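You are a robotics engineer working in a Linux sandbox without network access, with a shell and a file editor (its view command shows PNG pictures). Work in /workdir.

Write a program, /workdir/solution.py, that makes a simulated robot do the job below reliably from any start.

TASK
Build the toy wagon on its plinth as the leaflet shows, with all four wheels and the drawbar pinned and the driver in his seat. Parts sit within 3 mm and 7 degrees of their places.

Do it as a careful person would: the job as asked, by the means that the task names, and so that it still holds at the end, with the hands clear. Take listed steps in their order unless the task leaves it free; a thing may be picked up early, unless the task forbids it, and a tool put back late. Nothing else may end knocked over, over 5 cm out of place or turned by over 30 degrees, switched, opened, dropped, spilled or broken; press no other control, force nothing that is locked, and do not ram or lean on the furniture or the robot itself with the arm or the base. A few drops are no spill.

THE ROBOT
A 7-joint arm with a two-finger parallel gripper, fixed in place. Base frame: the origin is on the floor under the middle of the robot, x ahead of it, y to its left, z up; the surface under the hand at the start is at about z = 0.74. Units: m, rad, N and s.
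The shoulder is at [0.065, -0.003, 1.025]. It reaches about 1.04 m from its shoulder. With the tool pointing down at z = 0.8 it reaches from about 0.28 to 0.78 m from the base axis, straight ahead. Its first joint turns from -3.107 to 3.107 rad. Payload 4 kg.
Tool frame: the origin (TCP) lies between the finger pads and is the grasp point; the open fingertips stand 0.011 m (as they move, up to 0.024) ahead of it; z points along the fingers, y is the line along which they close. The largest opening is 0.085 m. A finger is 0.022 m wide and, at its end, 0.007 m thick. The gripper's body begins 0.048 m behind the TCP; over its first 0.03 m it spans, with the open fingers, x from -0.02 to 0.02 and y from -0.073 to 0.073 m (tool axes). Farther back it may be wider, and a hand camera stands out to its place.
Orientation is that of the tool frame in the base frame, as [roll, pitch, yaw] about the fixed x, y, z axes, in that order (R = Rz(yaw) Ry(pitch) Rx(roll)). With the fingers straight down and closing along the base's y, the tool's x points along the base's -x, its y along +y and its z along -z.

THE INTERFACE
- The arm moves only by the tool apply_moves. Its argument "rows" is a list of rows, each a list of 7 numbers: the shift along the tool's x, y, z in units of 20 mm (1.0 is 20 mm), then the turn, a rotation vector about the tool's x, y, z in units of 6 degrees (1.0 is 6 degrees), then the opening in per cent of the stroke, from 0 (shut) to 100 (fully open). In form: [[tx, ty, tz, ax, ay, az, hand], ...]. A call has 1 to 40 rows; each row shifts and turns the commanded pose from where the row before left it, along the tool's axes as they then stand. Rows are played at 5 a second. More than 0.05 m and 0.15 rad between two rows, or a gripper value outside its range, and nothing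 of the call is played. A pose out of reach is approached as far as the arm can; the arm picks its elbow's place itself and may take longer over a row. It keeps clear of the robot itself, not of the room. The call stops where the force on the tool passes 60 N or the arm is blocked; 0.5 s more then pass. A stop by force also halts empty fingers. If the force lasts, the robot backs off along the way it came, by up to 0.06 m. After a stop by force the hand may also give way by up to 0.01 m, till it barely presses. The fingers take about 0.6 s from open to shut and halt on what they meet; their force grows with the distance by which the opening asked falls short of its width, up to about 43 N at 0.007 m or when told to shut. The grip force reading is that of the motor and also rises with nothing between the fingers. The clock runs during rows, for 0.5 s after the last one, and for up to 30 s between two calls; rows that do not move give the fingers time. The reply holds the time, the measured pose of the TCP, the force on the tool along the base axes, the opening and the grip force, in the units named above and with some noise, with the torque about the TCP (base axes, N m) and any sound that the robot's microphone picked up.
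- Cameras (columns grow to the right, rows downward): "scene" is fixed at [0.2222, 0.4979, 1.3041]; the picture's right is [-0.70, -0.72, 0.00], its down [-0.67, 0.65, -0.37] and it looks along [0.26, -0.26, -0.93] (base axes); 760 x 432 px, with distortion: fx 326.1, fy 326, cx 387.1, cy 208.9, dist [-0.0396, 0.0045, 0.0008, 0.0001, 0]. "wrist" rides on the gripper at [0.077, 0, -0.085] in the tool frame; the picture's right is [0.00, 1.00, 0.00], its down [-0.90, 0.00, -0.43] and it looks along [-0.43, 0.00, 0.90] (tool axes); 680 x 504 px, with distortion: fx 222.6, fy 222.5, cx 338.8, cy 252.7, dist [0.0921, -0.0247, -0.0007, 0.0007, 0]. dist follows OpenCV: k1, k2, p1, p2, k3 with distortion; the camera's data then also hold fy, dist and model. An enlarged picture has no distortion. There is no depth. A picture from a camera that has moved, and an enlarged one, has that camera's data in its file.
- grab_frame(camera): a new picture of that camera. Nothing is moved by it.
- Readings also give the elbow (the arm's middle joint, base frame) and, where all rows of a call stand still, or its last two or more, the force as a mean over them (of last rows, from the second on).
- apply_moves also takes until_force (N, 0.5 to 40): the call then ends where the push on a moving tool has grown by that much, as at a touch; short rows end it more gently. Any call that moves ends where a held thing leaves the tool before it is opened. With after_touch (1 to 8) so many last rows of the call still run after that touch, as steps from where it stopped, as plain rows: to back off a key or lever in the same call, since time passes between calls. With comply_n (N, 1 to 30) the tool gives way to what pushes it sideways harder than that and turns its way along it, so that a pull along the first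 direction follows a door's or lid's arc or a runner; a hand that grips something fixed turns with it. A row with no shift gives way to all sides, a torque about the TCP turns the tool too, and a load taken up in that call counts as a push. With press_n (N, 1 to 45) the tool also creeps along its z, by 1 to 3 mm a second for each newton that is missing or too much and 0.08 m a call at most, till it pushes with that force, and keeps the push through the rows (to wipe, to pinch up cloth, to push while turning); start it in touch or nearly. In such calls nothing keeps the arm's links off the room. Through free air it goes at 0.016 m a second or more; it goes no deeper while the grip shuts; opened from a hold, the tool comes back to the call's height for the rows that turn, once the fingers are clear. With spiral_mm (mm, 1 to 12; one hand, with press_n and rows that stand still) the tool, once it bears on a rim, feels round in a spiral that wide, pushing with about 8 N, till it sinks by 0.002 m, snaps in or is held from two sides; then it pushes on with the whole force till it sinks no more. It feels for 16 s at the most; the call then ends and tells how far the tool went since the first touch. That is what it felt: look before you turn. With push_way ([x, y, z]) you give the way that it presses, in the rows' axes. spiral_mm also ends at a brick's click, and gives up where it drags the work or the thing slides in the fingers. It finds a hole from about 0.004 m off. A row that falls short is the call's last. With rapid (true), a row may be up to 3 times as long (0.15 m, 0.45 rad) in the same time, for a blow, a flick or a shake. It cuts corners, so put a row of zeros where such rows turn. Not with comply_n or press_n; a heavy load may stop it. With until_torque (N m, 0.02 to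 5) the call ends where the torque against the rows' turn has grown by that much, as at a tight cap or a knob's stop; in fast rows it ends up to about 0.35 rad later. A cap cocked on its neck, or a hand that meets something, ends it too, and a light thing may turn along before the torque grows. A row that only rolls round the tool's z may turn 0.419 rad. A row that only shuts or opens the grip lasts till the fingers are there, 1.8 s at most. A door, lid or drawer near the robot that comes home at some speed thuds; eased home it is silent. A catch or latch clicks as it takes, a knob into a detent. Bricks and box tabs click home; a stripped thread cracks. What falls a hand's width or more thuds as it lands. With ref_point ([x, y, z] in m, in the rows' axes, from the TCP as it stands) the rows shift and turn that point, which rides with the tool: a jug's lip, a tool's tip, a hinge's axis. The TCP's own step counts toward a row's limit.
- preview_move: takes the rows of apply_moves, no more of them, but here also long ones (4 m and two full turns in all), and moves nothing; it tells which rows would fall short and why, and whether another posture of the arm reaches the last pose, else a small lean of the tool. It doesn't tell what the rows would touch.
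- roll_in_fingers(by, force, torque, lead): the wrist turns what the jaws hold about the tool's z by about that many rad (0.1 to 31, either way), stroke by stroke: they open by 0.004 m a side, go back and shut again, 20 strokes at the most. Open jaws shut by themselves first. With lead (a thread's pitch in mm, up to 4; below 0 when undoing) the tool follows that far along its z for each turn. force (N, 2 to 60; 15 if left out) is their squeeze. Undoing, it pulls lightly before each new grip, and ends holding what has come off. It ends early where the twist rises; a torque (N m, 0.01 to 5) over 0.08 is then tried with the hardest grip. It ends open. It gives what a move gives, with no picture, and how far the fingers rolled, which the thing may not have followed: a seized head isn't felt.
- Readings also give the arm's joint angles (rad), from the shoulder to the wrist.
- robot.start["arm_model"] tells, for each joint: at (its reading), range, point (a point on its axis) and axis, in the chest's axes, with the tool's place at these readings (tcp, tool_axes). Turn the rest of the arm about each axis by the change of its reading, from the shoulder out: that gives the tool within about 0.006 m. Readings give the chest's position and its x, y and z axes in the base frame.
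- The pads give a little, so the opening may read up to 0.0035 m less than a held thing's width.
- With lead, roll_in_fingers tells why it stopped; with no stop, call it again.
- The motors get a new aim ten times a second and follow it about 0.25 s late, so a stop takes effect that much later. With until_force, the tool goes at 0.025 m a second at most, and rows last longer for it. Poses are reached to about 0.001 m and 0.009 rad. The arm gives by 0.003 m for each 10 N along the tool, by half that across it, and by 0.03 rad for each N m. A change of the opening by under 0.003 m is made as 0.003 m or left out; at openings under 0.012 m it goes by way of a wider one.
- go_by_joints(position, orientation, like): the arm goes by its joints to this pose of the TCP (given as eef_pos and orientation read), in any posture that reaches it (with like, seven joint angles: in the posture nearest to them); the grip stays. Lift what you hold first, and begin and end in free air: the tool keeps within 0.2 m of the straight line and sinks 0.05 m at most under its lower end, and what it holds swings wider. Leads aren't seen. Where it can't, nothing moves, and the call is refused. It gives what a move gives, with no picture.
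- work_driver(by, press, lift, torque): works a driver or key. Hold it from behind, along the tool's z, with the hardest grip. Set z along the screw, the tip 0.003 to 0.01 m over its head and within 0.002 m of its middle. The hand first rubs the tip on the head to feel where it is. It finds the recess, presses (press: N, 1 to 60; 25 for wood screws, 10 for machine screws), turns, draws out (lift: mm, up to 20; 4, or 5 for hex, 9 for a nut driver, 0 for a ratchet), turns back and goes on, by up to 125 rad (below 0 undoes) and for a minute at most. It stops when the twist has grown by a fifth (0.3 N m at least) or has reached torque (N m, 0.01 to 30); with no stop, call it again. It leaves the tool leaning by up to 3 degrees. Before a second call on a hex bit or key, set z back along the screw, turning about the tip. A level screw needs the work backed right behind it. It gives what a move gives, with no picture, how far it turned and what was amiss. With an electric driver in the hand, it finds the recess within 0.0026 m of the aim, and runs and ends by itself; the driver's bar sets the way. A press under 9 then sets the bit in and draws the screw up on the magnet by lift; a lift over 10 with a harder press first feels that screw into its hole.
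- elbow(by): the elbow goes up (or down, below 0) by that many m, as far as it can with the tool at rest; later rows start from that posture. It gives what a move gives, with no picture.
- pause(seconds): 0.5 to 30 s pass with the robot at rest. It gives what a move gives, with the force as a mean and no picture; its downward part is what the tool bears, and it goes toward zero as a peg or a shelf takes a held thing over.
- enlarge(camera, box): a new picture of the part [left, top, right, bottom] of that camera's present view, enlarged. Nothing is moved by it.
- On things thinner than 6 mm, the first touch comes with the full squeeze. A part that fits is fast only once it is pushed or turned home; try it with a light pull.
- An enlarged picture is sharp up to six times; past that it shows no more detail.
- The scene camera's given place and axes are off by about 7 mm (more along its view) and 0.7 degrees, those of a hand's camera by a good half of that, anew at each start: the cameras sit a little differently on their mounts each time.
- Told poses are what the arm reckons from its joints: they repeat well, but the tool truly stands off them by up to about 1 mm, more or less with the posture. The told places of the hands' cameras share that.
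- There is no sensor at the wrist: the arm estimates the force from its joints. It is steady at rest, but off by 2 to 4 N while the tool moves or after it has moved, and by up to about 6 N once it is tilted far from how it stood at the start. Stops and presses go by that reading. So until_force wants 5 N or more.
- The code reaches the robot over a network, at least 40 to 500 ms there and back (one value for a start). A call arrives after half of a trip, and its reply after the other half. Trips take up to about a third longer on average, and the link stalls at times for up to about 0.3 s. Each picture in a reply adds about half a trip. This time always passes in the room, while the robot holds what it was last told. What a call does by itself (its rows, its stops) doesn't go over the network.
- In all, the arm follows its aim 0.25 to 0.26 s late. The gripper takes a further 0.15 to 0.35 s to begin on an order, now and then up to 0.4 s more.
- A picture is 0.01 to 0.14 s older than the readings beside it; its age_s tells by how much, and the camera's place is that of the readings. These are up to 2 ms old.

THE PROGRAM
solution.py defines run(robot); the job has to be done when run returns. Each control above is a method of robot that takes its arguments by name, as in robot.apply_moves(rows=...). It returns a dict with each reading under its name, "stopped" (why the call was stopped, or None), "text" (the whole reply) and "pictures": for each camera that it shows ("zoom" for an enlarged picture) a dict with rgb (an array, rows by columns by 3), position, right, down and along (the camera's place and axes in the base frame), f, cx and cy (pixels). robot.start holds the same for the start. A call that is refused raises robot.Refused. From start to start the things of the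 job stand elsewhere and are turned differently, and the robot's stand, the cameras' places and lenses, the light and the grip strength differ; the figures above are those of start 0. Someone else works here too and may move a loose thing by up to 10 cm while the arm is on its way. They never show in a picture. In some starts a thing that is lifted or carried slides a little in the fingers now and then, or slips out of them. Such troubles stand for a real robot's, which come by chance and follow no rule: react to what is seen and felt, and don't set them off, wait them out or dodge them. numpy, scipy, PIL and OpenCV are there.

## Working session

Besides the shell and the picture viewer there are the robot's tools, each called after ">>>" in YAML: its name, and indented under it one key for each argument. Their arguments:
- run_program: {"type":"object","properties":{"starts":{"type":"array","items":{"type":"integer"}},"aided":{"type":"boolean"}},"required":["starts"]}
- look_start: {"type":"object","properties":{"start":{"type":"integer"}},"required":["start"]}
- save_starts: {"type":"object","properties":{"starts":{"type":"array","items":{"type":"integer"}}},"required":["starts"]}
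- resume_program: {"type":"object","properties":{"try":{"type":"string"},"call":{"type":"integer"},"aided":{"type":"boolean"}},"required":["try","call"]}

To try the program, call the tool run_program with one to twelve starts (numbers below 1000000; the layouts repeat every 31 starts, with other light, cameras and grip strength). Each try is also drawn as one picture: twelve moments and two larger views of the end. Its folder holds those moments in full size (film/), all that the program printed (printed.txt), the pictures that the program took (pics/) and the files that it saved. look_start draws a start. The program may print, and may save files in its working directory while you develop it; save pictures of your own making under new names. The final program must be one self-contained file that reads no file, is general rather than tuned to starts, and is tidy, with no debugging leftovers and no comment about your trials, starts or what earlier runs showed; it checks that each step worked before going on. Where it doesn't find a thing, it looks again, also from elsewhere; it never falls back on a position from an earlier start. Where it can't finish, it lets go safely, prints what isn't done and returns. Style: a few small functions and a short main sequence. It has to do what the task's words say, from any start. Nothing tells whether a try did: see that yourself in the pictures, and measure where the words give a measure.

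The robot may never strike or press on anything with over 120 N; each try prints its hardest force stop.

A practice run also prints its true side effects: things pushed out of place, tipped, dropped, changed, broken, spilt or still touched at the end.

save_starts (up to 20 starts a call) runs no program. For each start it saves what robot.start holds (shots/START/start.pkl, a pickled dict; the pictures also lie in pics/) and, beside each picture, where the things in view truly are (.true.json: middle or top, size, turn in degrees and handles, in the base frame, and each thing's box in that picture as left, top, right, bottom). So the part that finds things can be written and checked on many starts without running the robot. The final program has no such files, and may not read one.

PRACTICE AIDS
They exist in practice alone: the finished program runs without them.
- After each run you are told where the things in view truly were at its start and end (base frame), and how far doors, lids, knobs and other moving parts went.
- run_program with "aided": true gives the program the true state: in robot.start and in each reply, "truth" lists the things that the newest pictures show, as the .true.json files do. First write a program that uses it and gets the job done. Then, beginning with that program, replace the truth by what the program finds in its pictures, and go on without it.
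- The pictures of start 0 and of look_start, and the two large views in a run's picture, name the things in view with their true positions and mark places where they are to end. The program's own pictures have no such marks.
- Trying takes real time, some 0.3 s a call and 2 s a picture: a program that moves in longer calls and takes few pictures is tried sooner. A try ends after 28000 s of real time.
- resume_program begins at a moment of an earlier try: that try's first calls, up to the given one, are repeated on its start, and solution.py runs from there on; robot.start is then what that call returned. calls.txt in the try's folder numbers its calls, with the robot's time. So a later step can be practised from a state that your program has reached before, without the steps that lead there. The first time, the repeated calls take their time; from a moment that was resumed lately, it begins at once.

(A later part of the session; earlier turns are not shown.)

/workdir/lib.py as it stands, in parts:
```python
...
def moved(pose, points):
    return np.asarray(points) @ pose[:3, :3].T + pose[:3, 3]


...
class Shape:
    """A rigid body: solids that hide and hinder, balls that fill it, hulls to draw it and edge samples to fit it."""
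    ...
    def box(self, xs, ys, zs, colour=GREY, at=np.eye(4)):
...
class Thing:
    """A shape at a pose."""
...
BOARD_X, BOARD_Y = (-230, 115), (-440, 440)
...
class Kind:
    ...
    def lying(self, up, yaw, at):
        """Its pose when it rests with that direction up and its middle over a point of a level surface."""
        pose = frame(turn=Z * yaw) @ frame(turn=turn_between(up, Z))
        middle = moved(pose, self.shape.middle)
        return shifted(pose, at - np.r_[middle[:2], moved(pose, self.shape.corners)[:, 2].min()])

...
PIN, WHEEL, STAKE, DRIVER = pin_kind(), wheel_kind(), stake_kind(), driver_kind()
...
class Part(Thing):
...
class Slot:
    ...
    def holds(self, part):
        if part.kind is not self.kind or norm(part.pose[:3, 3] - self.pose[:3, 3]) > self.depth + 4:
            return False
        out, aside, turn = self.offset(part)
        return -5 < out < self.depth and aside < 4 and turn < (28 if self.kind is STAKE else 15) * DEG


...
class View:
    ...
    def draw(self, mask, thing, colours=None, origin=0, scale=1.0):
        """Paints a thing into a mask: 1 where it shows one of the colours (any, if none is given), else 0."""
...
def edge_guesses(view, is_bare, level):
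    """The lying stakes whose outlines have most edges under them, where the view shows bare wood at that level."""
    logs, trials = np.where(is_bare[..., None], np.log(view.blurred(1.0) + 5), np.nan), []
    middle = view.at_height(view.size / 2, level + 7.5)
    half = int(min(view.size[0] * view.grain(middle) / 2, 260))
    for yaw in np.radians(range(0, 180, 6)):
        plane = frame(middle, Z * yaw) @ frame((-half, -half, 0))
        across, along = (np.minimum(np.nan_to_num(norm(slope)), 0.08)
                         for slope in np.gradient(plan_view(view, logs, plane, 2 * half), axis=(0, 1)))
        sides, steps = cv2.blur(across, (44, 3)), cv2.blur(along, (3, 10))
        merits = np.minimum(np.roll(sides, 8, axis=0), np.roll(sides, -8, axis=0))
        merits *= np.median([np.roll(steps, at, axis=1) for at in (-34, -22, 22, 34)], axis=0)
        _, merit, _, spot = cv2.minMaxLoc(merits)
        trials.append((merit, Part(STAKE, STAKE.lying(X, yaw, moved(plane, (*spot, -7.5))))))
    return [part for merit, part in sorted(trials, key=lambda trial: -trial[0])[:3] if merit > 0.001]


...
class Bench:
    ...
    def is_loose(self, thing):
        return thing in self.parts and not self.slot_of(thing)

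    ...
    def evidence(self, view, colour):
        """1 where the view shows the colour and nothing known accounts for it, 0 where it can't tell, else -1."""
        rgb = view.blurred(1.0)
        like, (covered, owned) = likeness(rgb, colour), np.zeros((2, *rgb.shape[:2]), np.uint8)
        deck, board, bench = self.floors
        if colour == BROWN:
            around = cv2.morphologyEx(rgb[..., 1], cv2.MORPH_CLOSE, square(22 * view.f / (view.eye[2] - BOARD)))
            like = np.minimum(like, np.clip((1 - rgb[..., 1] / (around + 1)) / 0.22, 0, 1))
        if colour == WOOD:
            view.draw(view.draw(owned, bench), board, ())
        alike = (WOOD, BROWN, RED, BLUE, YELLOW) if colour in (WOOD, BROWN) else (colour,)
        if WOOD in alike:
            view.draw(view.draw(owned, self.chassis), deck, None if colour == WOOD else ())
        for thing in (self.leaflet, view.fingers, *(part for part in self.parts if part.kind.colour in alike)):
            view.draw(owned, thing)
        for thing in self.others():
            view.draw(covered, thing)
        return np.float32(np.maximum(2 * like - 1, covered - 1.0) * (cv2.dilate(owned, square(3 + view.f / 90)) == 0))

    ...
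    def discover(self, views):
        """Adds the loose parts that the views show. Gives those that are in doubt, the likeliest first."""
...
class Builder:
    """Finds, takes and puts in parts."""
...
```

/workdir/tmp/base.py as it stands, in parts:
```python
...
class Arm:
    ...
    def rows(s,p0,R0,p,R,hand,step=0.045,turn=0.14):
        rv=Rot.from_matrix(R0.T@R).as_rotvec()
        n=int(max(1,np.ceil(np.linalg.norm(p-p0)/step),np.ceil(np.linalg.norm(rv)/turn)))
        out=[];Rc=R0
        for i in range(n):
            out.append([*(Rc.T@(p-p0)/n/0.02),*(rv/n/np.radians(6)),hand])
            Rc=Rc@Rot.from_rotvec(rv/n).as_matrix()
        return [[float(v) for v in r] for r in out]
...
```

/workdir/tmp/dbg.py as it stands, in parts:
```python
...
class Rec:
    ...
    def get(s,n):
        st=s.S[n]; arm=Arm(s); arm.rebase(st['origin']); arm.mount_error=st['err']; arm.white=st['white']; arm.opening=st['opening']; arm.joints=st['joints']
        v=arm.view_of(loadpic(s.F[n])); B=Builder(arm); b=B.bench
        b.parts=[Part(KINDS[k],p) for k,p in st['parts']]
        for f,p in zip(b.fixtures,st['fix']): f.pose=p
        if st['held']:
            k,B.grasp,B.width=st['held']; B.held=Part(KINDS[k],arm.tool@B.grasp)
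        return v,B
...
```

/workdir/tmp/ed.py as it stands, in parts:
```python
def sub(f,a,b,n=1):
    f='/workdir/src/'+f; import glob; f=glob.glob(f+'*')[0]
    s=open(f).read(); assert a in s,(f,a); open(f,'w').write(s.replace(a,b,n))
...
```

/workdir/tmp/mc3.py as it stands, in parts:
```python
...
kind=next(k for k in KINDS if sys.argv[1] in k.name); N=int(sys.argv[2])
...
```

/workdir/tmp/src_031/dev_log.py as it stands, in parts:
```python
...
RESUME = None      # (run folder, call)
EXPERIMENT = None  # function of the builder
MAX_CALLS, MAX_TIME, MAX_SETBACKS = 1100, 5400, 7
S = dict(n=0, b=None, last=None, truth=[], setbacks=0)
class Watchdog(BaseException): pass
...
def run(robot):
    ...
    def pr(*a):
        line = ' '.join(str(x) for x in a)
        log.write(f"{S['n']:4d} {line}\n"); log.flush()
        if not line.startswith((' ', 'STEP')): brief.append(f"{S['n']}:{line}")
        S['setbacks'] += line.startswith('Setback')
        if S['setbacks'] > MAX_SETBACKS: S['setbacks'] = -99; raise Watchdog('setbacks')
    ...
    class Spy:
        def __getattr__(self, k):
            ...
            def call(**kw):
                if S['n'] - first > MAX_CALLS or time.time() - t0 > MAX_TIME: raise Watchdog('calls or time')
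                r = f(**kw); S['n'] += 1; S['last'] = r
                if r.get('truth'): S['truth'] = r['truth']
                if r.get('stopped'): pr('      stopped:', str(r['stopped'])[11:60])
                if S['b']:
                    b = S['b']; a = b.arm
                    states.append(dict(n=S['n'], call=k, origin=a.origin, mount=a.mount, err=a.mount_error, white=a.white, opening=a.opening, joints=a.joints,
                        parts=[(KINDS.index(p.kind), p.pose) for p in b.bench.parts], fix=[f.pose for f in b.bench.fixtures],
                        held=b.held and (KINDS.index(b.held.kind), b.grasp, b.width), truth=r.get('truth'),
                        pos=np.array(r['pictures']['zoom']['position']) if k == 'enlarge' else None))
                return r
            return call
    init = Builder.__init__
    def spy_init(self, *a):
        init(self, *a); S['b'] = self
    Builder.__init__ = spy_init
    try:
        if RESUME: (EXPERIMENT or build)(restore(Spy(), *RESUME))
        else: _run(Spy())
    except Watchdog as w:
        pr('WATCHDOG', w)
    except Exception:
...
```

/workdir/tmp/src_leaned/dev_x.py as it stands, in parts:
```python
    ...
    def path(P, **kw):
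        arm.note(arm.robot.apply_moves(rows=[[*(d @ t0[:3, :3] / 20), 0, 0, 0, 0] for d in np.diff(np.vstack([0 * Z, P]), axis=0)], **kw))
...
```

View /workdir/tmp/a.png

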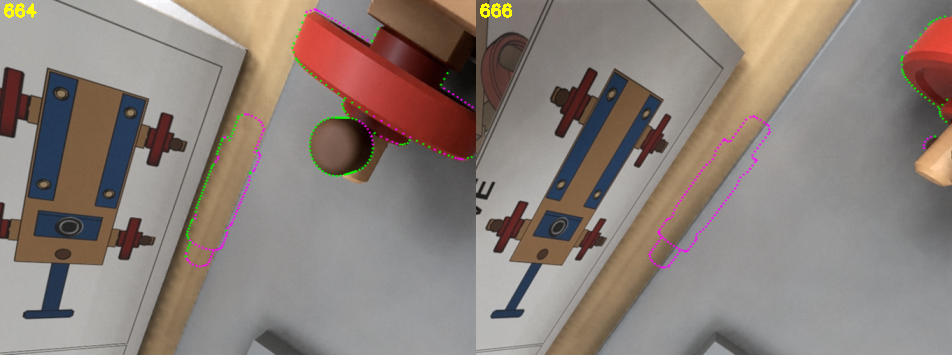

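```bash
cd /workdir; export OMP_NUM_THREADS=1; python - <<'E'
import sys; sys.path.insert(0,'tmp')
from ed import *
sub('50','''            view.draw(view.draw(owned, bench), board, ())
''','''            inner = Shape(100).box(*(np.array([BOARD_X, BOARD_Y]) + (5, -5)), (-1, 0))
            view.draw(view.draw(owned, bench), Thing(inner, board.pose), ())
''')
sub('50','''        trials.append((merit, Part(STAKE, STAKE.lying(X, yaw, moved(plane, (*spot, -7.5))))))
    return [part for merit, part in sorted(trials, key=lambda trial: -trial[0])[:3] if merit > 0.001]
''','''        trials += [(merit, STAKE.lying(X, yaw, moved(plane, (*spot, -7.5) + shift * X))) for shift in (0, -9, 9)]
    return [Part(STAKE, pose) for merit, pose in sorted(trials, key=lambda trial: -trial[0])[:6] if merit > 0.001]
''')
sub('dev_log','''                r = f(**kw); S['n'] += 1;''','''                if S.get('drop') and k == 'apply_moves' and len(kw['rows']) > 4:
                    S['drop'] = False; rows = [list(x) for x in kw['rows'][:rng.integers(4, 15)]]
                    for x in rows[-3:]: x[6] = min(100, (S['b'].width + 12) / 0.85)
                    f(rows=rows); S['n'] += 1; kw = dict(rows=[[0] * 7]); pr('DROP', S['b'].held.kind.name)
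                    r = dict(f(**kw), stopped='stopped at a made drop')
                else: r = f(**kw)
                S['n'] += 1;''')
sub('dev_log','''    init = Builder.__init__
''','''    rng = np.random.default_rng(int(robot.start['pictures']['wrist']['rgb'].sum()) if not RESUME else 1)
    lift = Builder.lift
    def spy_lift(self, out):
        lift(self, out); S['drop'] = rng.random() < DROPS.get(self.held.kind.name, 0)
    Builder.lift = spy_lift
    init = Builder.__init__
''')
sub('dev_log','''EXPERIMENT = None''','''DROPS = {}
EXPERIMENT = None''')
E
cat > src/dev_drop.py <<'E'
DROPS = {'linchpin': 0.07, 'wheel': 0.1, 'stake': 0.2, 'side rail': 0.3, 'drawbar': 0.25, 'seat': 0.35, 'driver': 0.4}
MAX_CALLS, MAX_TIME, MAX_SETBACKS = 1500, 7500, 14
E
./build.sh src/dev_log.py src/dev_drop.py; cd tmp; python - <<'E' | awk '$NF>0.3'
from dbg import *
for run,ns in (('034_start8',(615,617)),('035_start8',(635,637,639,641))):
    R=Rec(run); V=[R.get(min(R.S,key=lambda m:abs(m-n))) for n in ns]; b=V[-1][1].bench; V=[v[0] for v in V]
    b.parts=[p for p in b.parts if not b.places[13].holds(p) and not (p.kind is STAKE and b.is_loose(p))]
    t=time.time(); b.discover(V); print(run,ns,round(time.time()-t,1))
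E
```

```text
   blob stake [-199.5 -560.8  -69.1] [0.99 0.02 0.12] 0.33
   wood [-21.2   6.4   7.2] [ 1.   -0.06  0.  ] 0.32
034_start8 (615, 617) 9.0
   wood [-14.6   9.1   7.4] [ 0.99 -0.11  0.  ] 0.35
   wood [-13.5  13.9   7.4] [ 0.96 -0.26  0.  ] 0.65
   wood [-21.   15.8   7.3] [ 0.97 -0.26 -0.  ] 0.53
   wood [-13.5  14.    7.4] [ 0.96 -0.26  0.  ] 0.7
   wood [-14.7  10.9   7.4] [ 0.93 -0.37 -0.  ] 0.37
035_start8 (635, 637, 639, 641) 11.4
```

```bash
cd /workdir && wc -l src/*.py && cat build.sh
```

```text
# notes (mm; chassis frame: origin deck centre, x=u away from robot, y=v left, z absolute)
leaflet: 1 chassis 2 wheels 3 4 pins 4 drawbar 5 its pin 6 stakes 7 rails 8 seat (back toward rails) 9 driver
deck +-100 x +-40, z799..815; holes (-88,0) (-52,+-18) (-8,+-28) (82,+-28); axles u=+-62 z=787 d12 end 88 pin hole 77.5; blocks +-12 x +-48 z775..799
stands (-50|40,+-195) 64x32x12; stake block 76x76x20 at(-18,322.5); pin blocks u=-130 top 780 holes v=265,305,345,-265,-305; seat block (-160,-152)
mat u-230..115 v+-440 top 752; table 740, edge u=-250; leaflet foot u=137, v 80..430
truth lists max 16 things. pins creep on mat. someone moves parts (seat tipped after move)
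   102 src/10_geometry.py
   174 src/20_shapes.py
   196 src/25_kit.py
   220 src/30_vision.py
   156 src/40_arm.py
    53 src/45_wagon.py
   260 src/50_bench.py
   242 src/60_plan.py
   465 src/70_work.py
     2 src/dev_drop.py
     6 src/dev_late.py
    79 src/dev_log.py
    15 src/dev_push.py
    19 src/dev_survey.py
     4 src/dev_x.py
  1993 total
#!/bin/bash
# build.sh [dev files...]
cd /workdir
python3 - "$@" <<'P'
import glob,sys
body='\n\n'.join(open(f).read() for f in sorted(glob.glob('src/[0-9]*.py')))
open('lib.py','w').write(body)
open('solution.py','w').write('\n\n'.join([body]+[open(f).read() for f in sys.argv[1:]]))
P
python3 -c "import solution"
```

```bash
cd /workdir && cat src/dev_log.py src/dev_drop.py && cat tmp/lg.sh tmp/ed.py
```

```text
import pickle, time, builtins, traceback
_run = run
RESUME = None      # (run folder, call)
DROPS = {}
EXPERIMENT = None  # function of the builder
MAX_CALLS, MAX_TIME, MAX_SETBACKS = 1100, 5400, 7
S = dict(n=0, b=None, last=None, truth=[], setbacks=0)
class Watchdog(BaseException): pass
def truth_of(word, near=None):
    o = inv(S['b'].arm.origin)
    T = [(t['name'][:12], moved(o, 1000 * np.array(t['centre'])).round(1), t.get('tilt')) for t in S['truth'] if word in t['name']]
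    return T if near is None else min(T, key=lambda t: norm(t[1] - near), default=None)
def restore(robot, folder, call):
    d = pickle.load(open(f'/workdir/runs/{folder}/states.pkl', 'rb'))
    st = [s for s in d['states'] if s['n'] <= call][-1]
    later = [s for s in d['states'] if s['n'] == call + 1]
    st = later[0] if later else st
    class Old: start = d['start']
    S['start'] = d['start']
    arm = Arm(Old); arm.robot = robot; arm.rebase(st['origin']); arm.mount_error = st['err']; arm.white = st['white']
    B = Builder(arm); b = B.bench
    b.parts = [Part(KINDS[k], p) for k, p in st['parts']]
    for f, p in zip(b.fixtures, st['fix']): f.pose = p
    if st['held']:
        k, B.grasp, B.width = st['held']; B.held = Part(KINDS[k], arm.tool @ B.grasp)
    arm.note(robot.pause(seconds=0.5)); arm.asked = 0 if st['held'] else arm.opening
    return B
def run(robot):
    log = open('log.txt', 'w'); states = []; t0 = time.time(); brief = []
    S['n'] = first = RESUME[1] if RESUME else 0; S['start'] = dict(robot.start)
    def pr(*a):
        line = ' '.join(str(x) for x in a)
        log.write(f"{S['n']:4d} {line}\n"); log.flush()
        if not line.startswith((' ', 'STEP')): brief.append(f"{S['n']}:{line}")
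        S['setbacks'] += line.startswith('Setback')
        if S['setbacks'] > MAX_SETBACKS: S['setbacks'] = -99; raise Watchdog('setbacks')
    globals()['print'] = pr
    np.set_printoptions(suppress=True, precision=2, linewidth=200)
    class Spy:
        def __getattr__(self, k):
            f = getattr(robot, k)
            if k in ('start', 'Refused'): return f
            def call(**kw):
                if S['n'] - first > MAX_CALLS or time.time() - t0 > MAX_TIME: raise Watchdog('calls or time')
                if S.get('drop') and k == 'apply_moves' and len(kw['rows']) > 4:
                    S['drop'] = False; rows = [list(x) for x in kw['rows'][:rng.integers(4, 15)]]
                    for x in rows[-3:]: x[6] = min(100, (S['b'].width + 12) / 0.85)
                    f(rows=rows); S['n'] += 1; kw = dict(rows=[[0] * 7]); pr('DROP', S['b'].held.kind.name)
                    r = dict(f(**kw), stopped='stopped at a made drop')
                else: r = f(**kw)
                S['n'] += 1; S['last'] = r
                if r.get('truth'): S['truth'] = r['truth']
                if r.get('stopped'): pr('      stopped:', str(r['stopped'])[11:60])
                if S['b']:
                    b = S['b']; a = b.arm
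                    states.append(dict(n=S['n'], call=k, origin=a.origin, mount=a.mount, err=a.mount_error, white=a.white, opening=a.opening, joints=a.joints,
                        parts=[(KINDS.index(p.kind), p.pose) for p in b.bench.parts], fix=[f.pose for f in b.bench.fixtures],
                        held=b.held and (KINDS.index(b.held.kind), b.grasp, b.width), truth=r.get('truth'),
                        pos=np.array(r['pictures']['zoom']['position']) if k == 'enlarge' else None))
                return r
            return call
    rng = np.random.default_rng(int(robot.start['pictures']['wrist']['rgb'].sum()) if not RESUME else 1)
    lift = Builder.lift
    def spy_lift(self, out):
        lift(self, out); S['drop'] = rng.random() < DROPS.get(self.held.kind.name, 0)
    Builder.lift = spy_lift
    init = Builder.__init__
    def spy_init(self, *a):
        init(self, *a); S['b'] = self
    Builder.__init__ = spy_init
    try:
        if RESUME: (EXPERIMENT or build)(restore(Spy(), *RESUME))
        else: _run(Spy())
    except Watchdog as w:
        pr('WATCHDOG', w)
    except Exception:
        pr('CRASH', traceback.format_exc()[-700:])
    pickle.dump(dict(states=states, start=S['start']), open('states.pkl', 'wb'))
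    builtins.print(' | '.join(brief)[-1500:], f"| {S['n'] - first} calls {time.time()-t0:.0f}s cpu {time.process_time():.0f}s")
DROPS = {'linchpin': 0.07, 'wheel': 0.1, 'stake': 0.2, 'side rail': 0.3, 'drawbar': 0.25, 'seat': 0.35, 'driver': 0.4}
MAX_CALLS, MAX_TIME, MAX_SETBACKS = 1500, 7500, 14
#!/bin/bash
# lg.sh run from to : log lines without survey noise
awk -v a=${2:-0} -v b=${3:-9999} '$1>=a && $1<=b' /workdir/runs/$1/log.txt | awk '{c[$1]++; L[NR]=$0; N[NR]=$1} END{for(i=1;i<=NR;i++) if(c[N[i]]<20 || L[i] !~ /host|examine|blob/) print L[i]}' | grep -v -E "${4:-zzzz}" | sed -E 's/ +/ /g; s/\.0\b//g; s/\[ /[/g; s/the force on the tool.*/force/' | cut -c1-170
def sub(f,a,b,n=1):
    f='/workdir/src/'+f; import glob; f=glob.glob(f+'*')[0]
    s=open(f).read(); assert a in s,(f,a); open(f,'w').write(s.replace(a,b,n))
def cut(f,a,b,new):
    f='/workdir/src/'+f; import glob; f=glob.glob(f+'*')[0]
    s=open(f).read(); i=s.index(a); j=s.index(b,i+1) if b else len(s); open(f,'w').write(s[:i]+new+s[j:])
```

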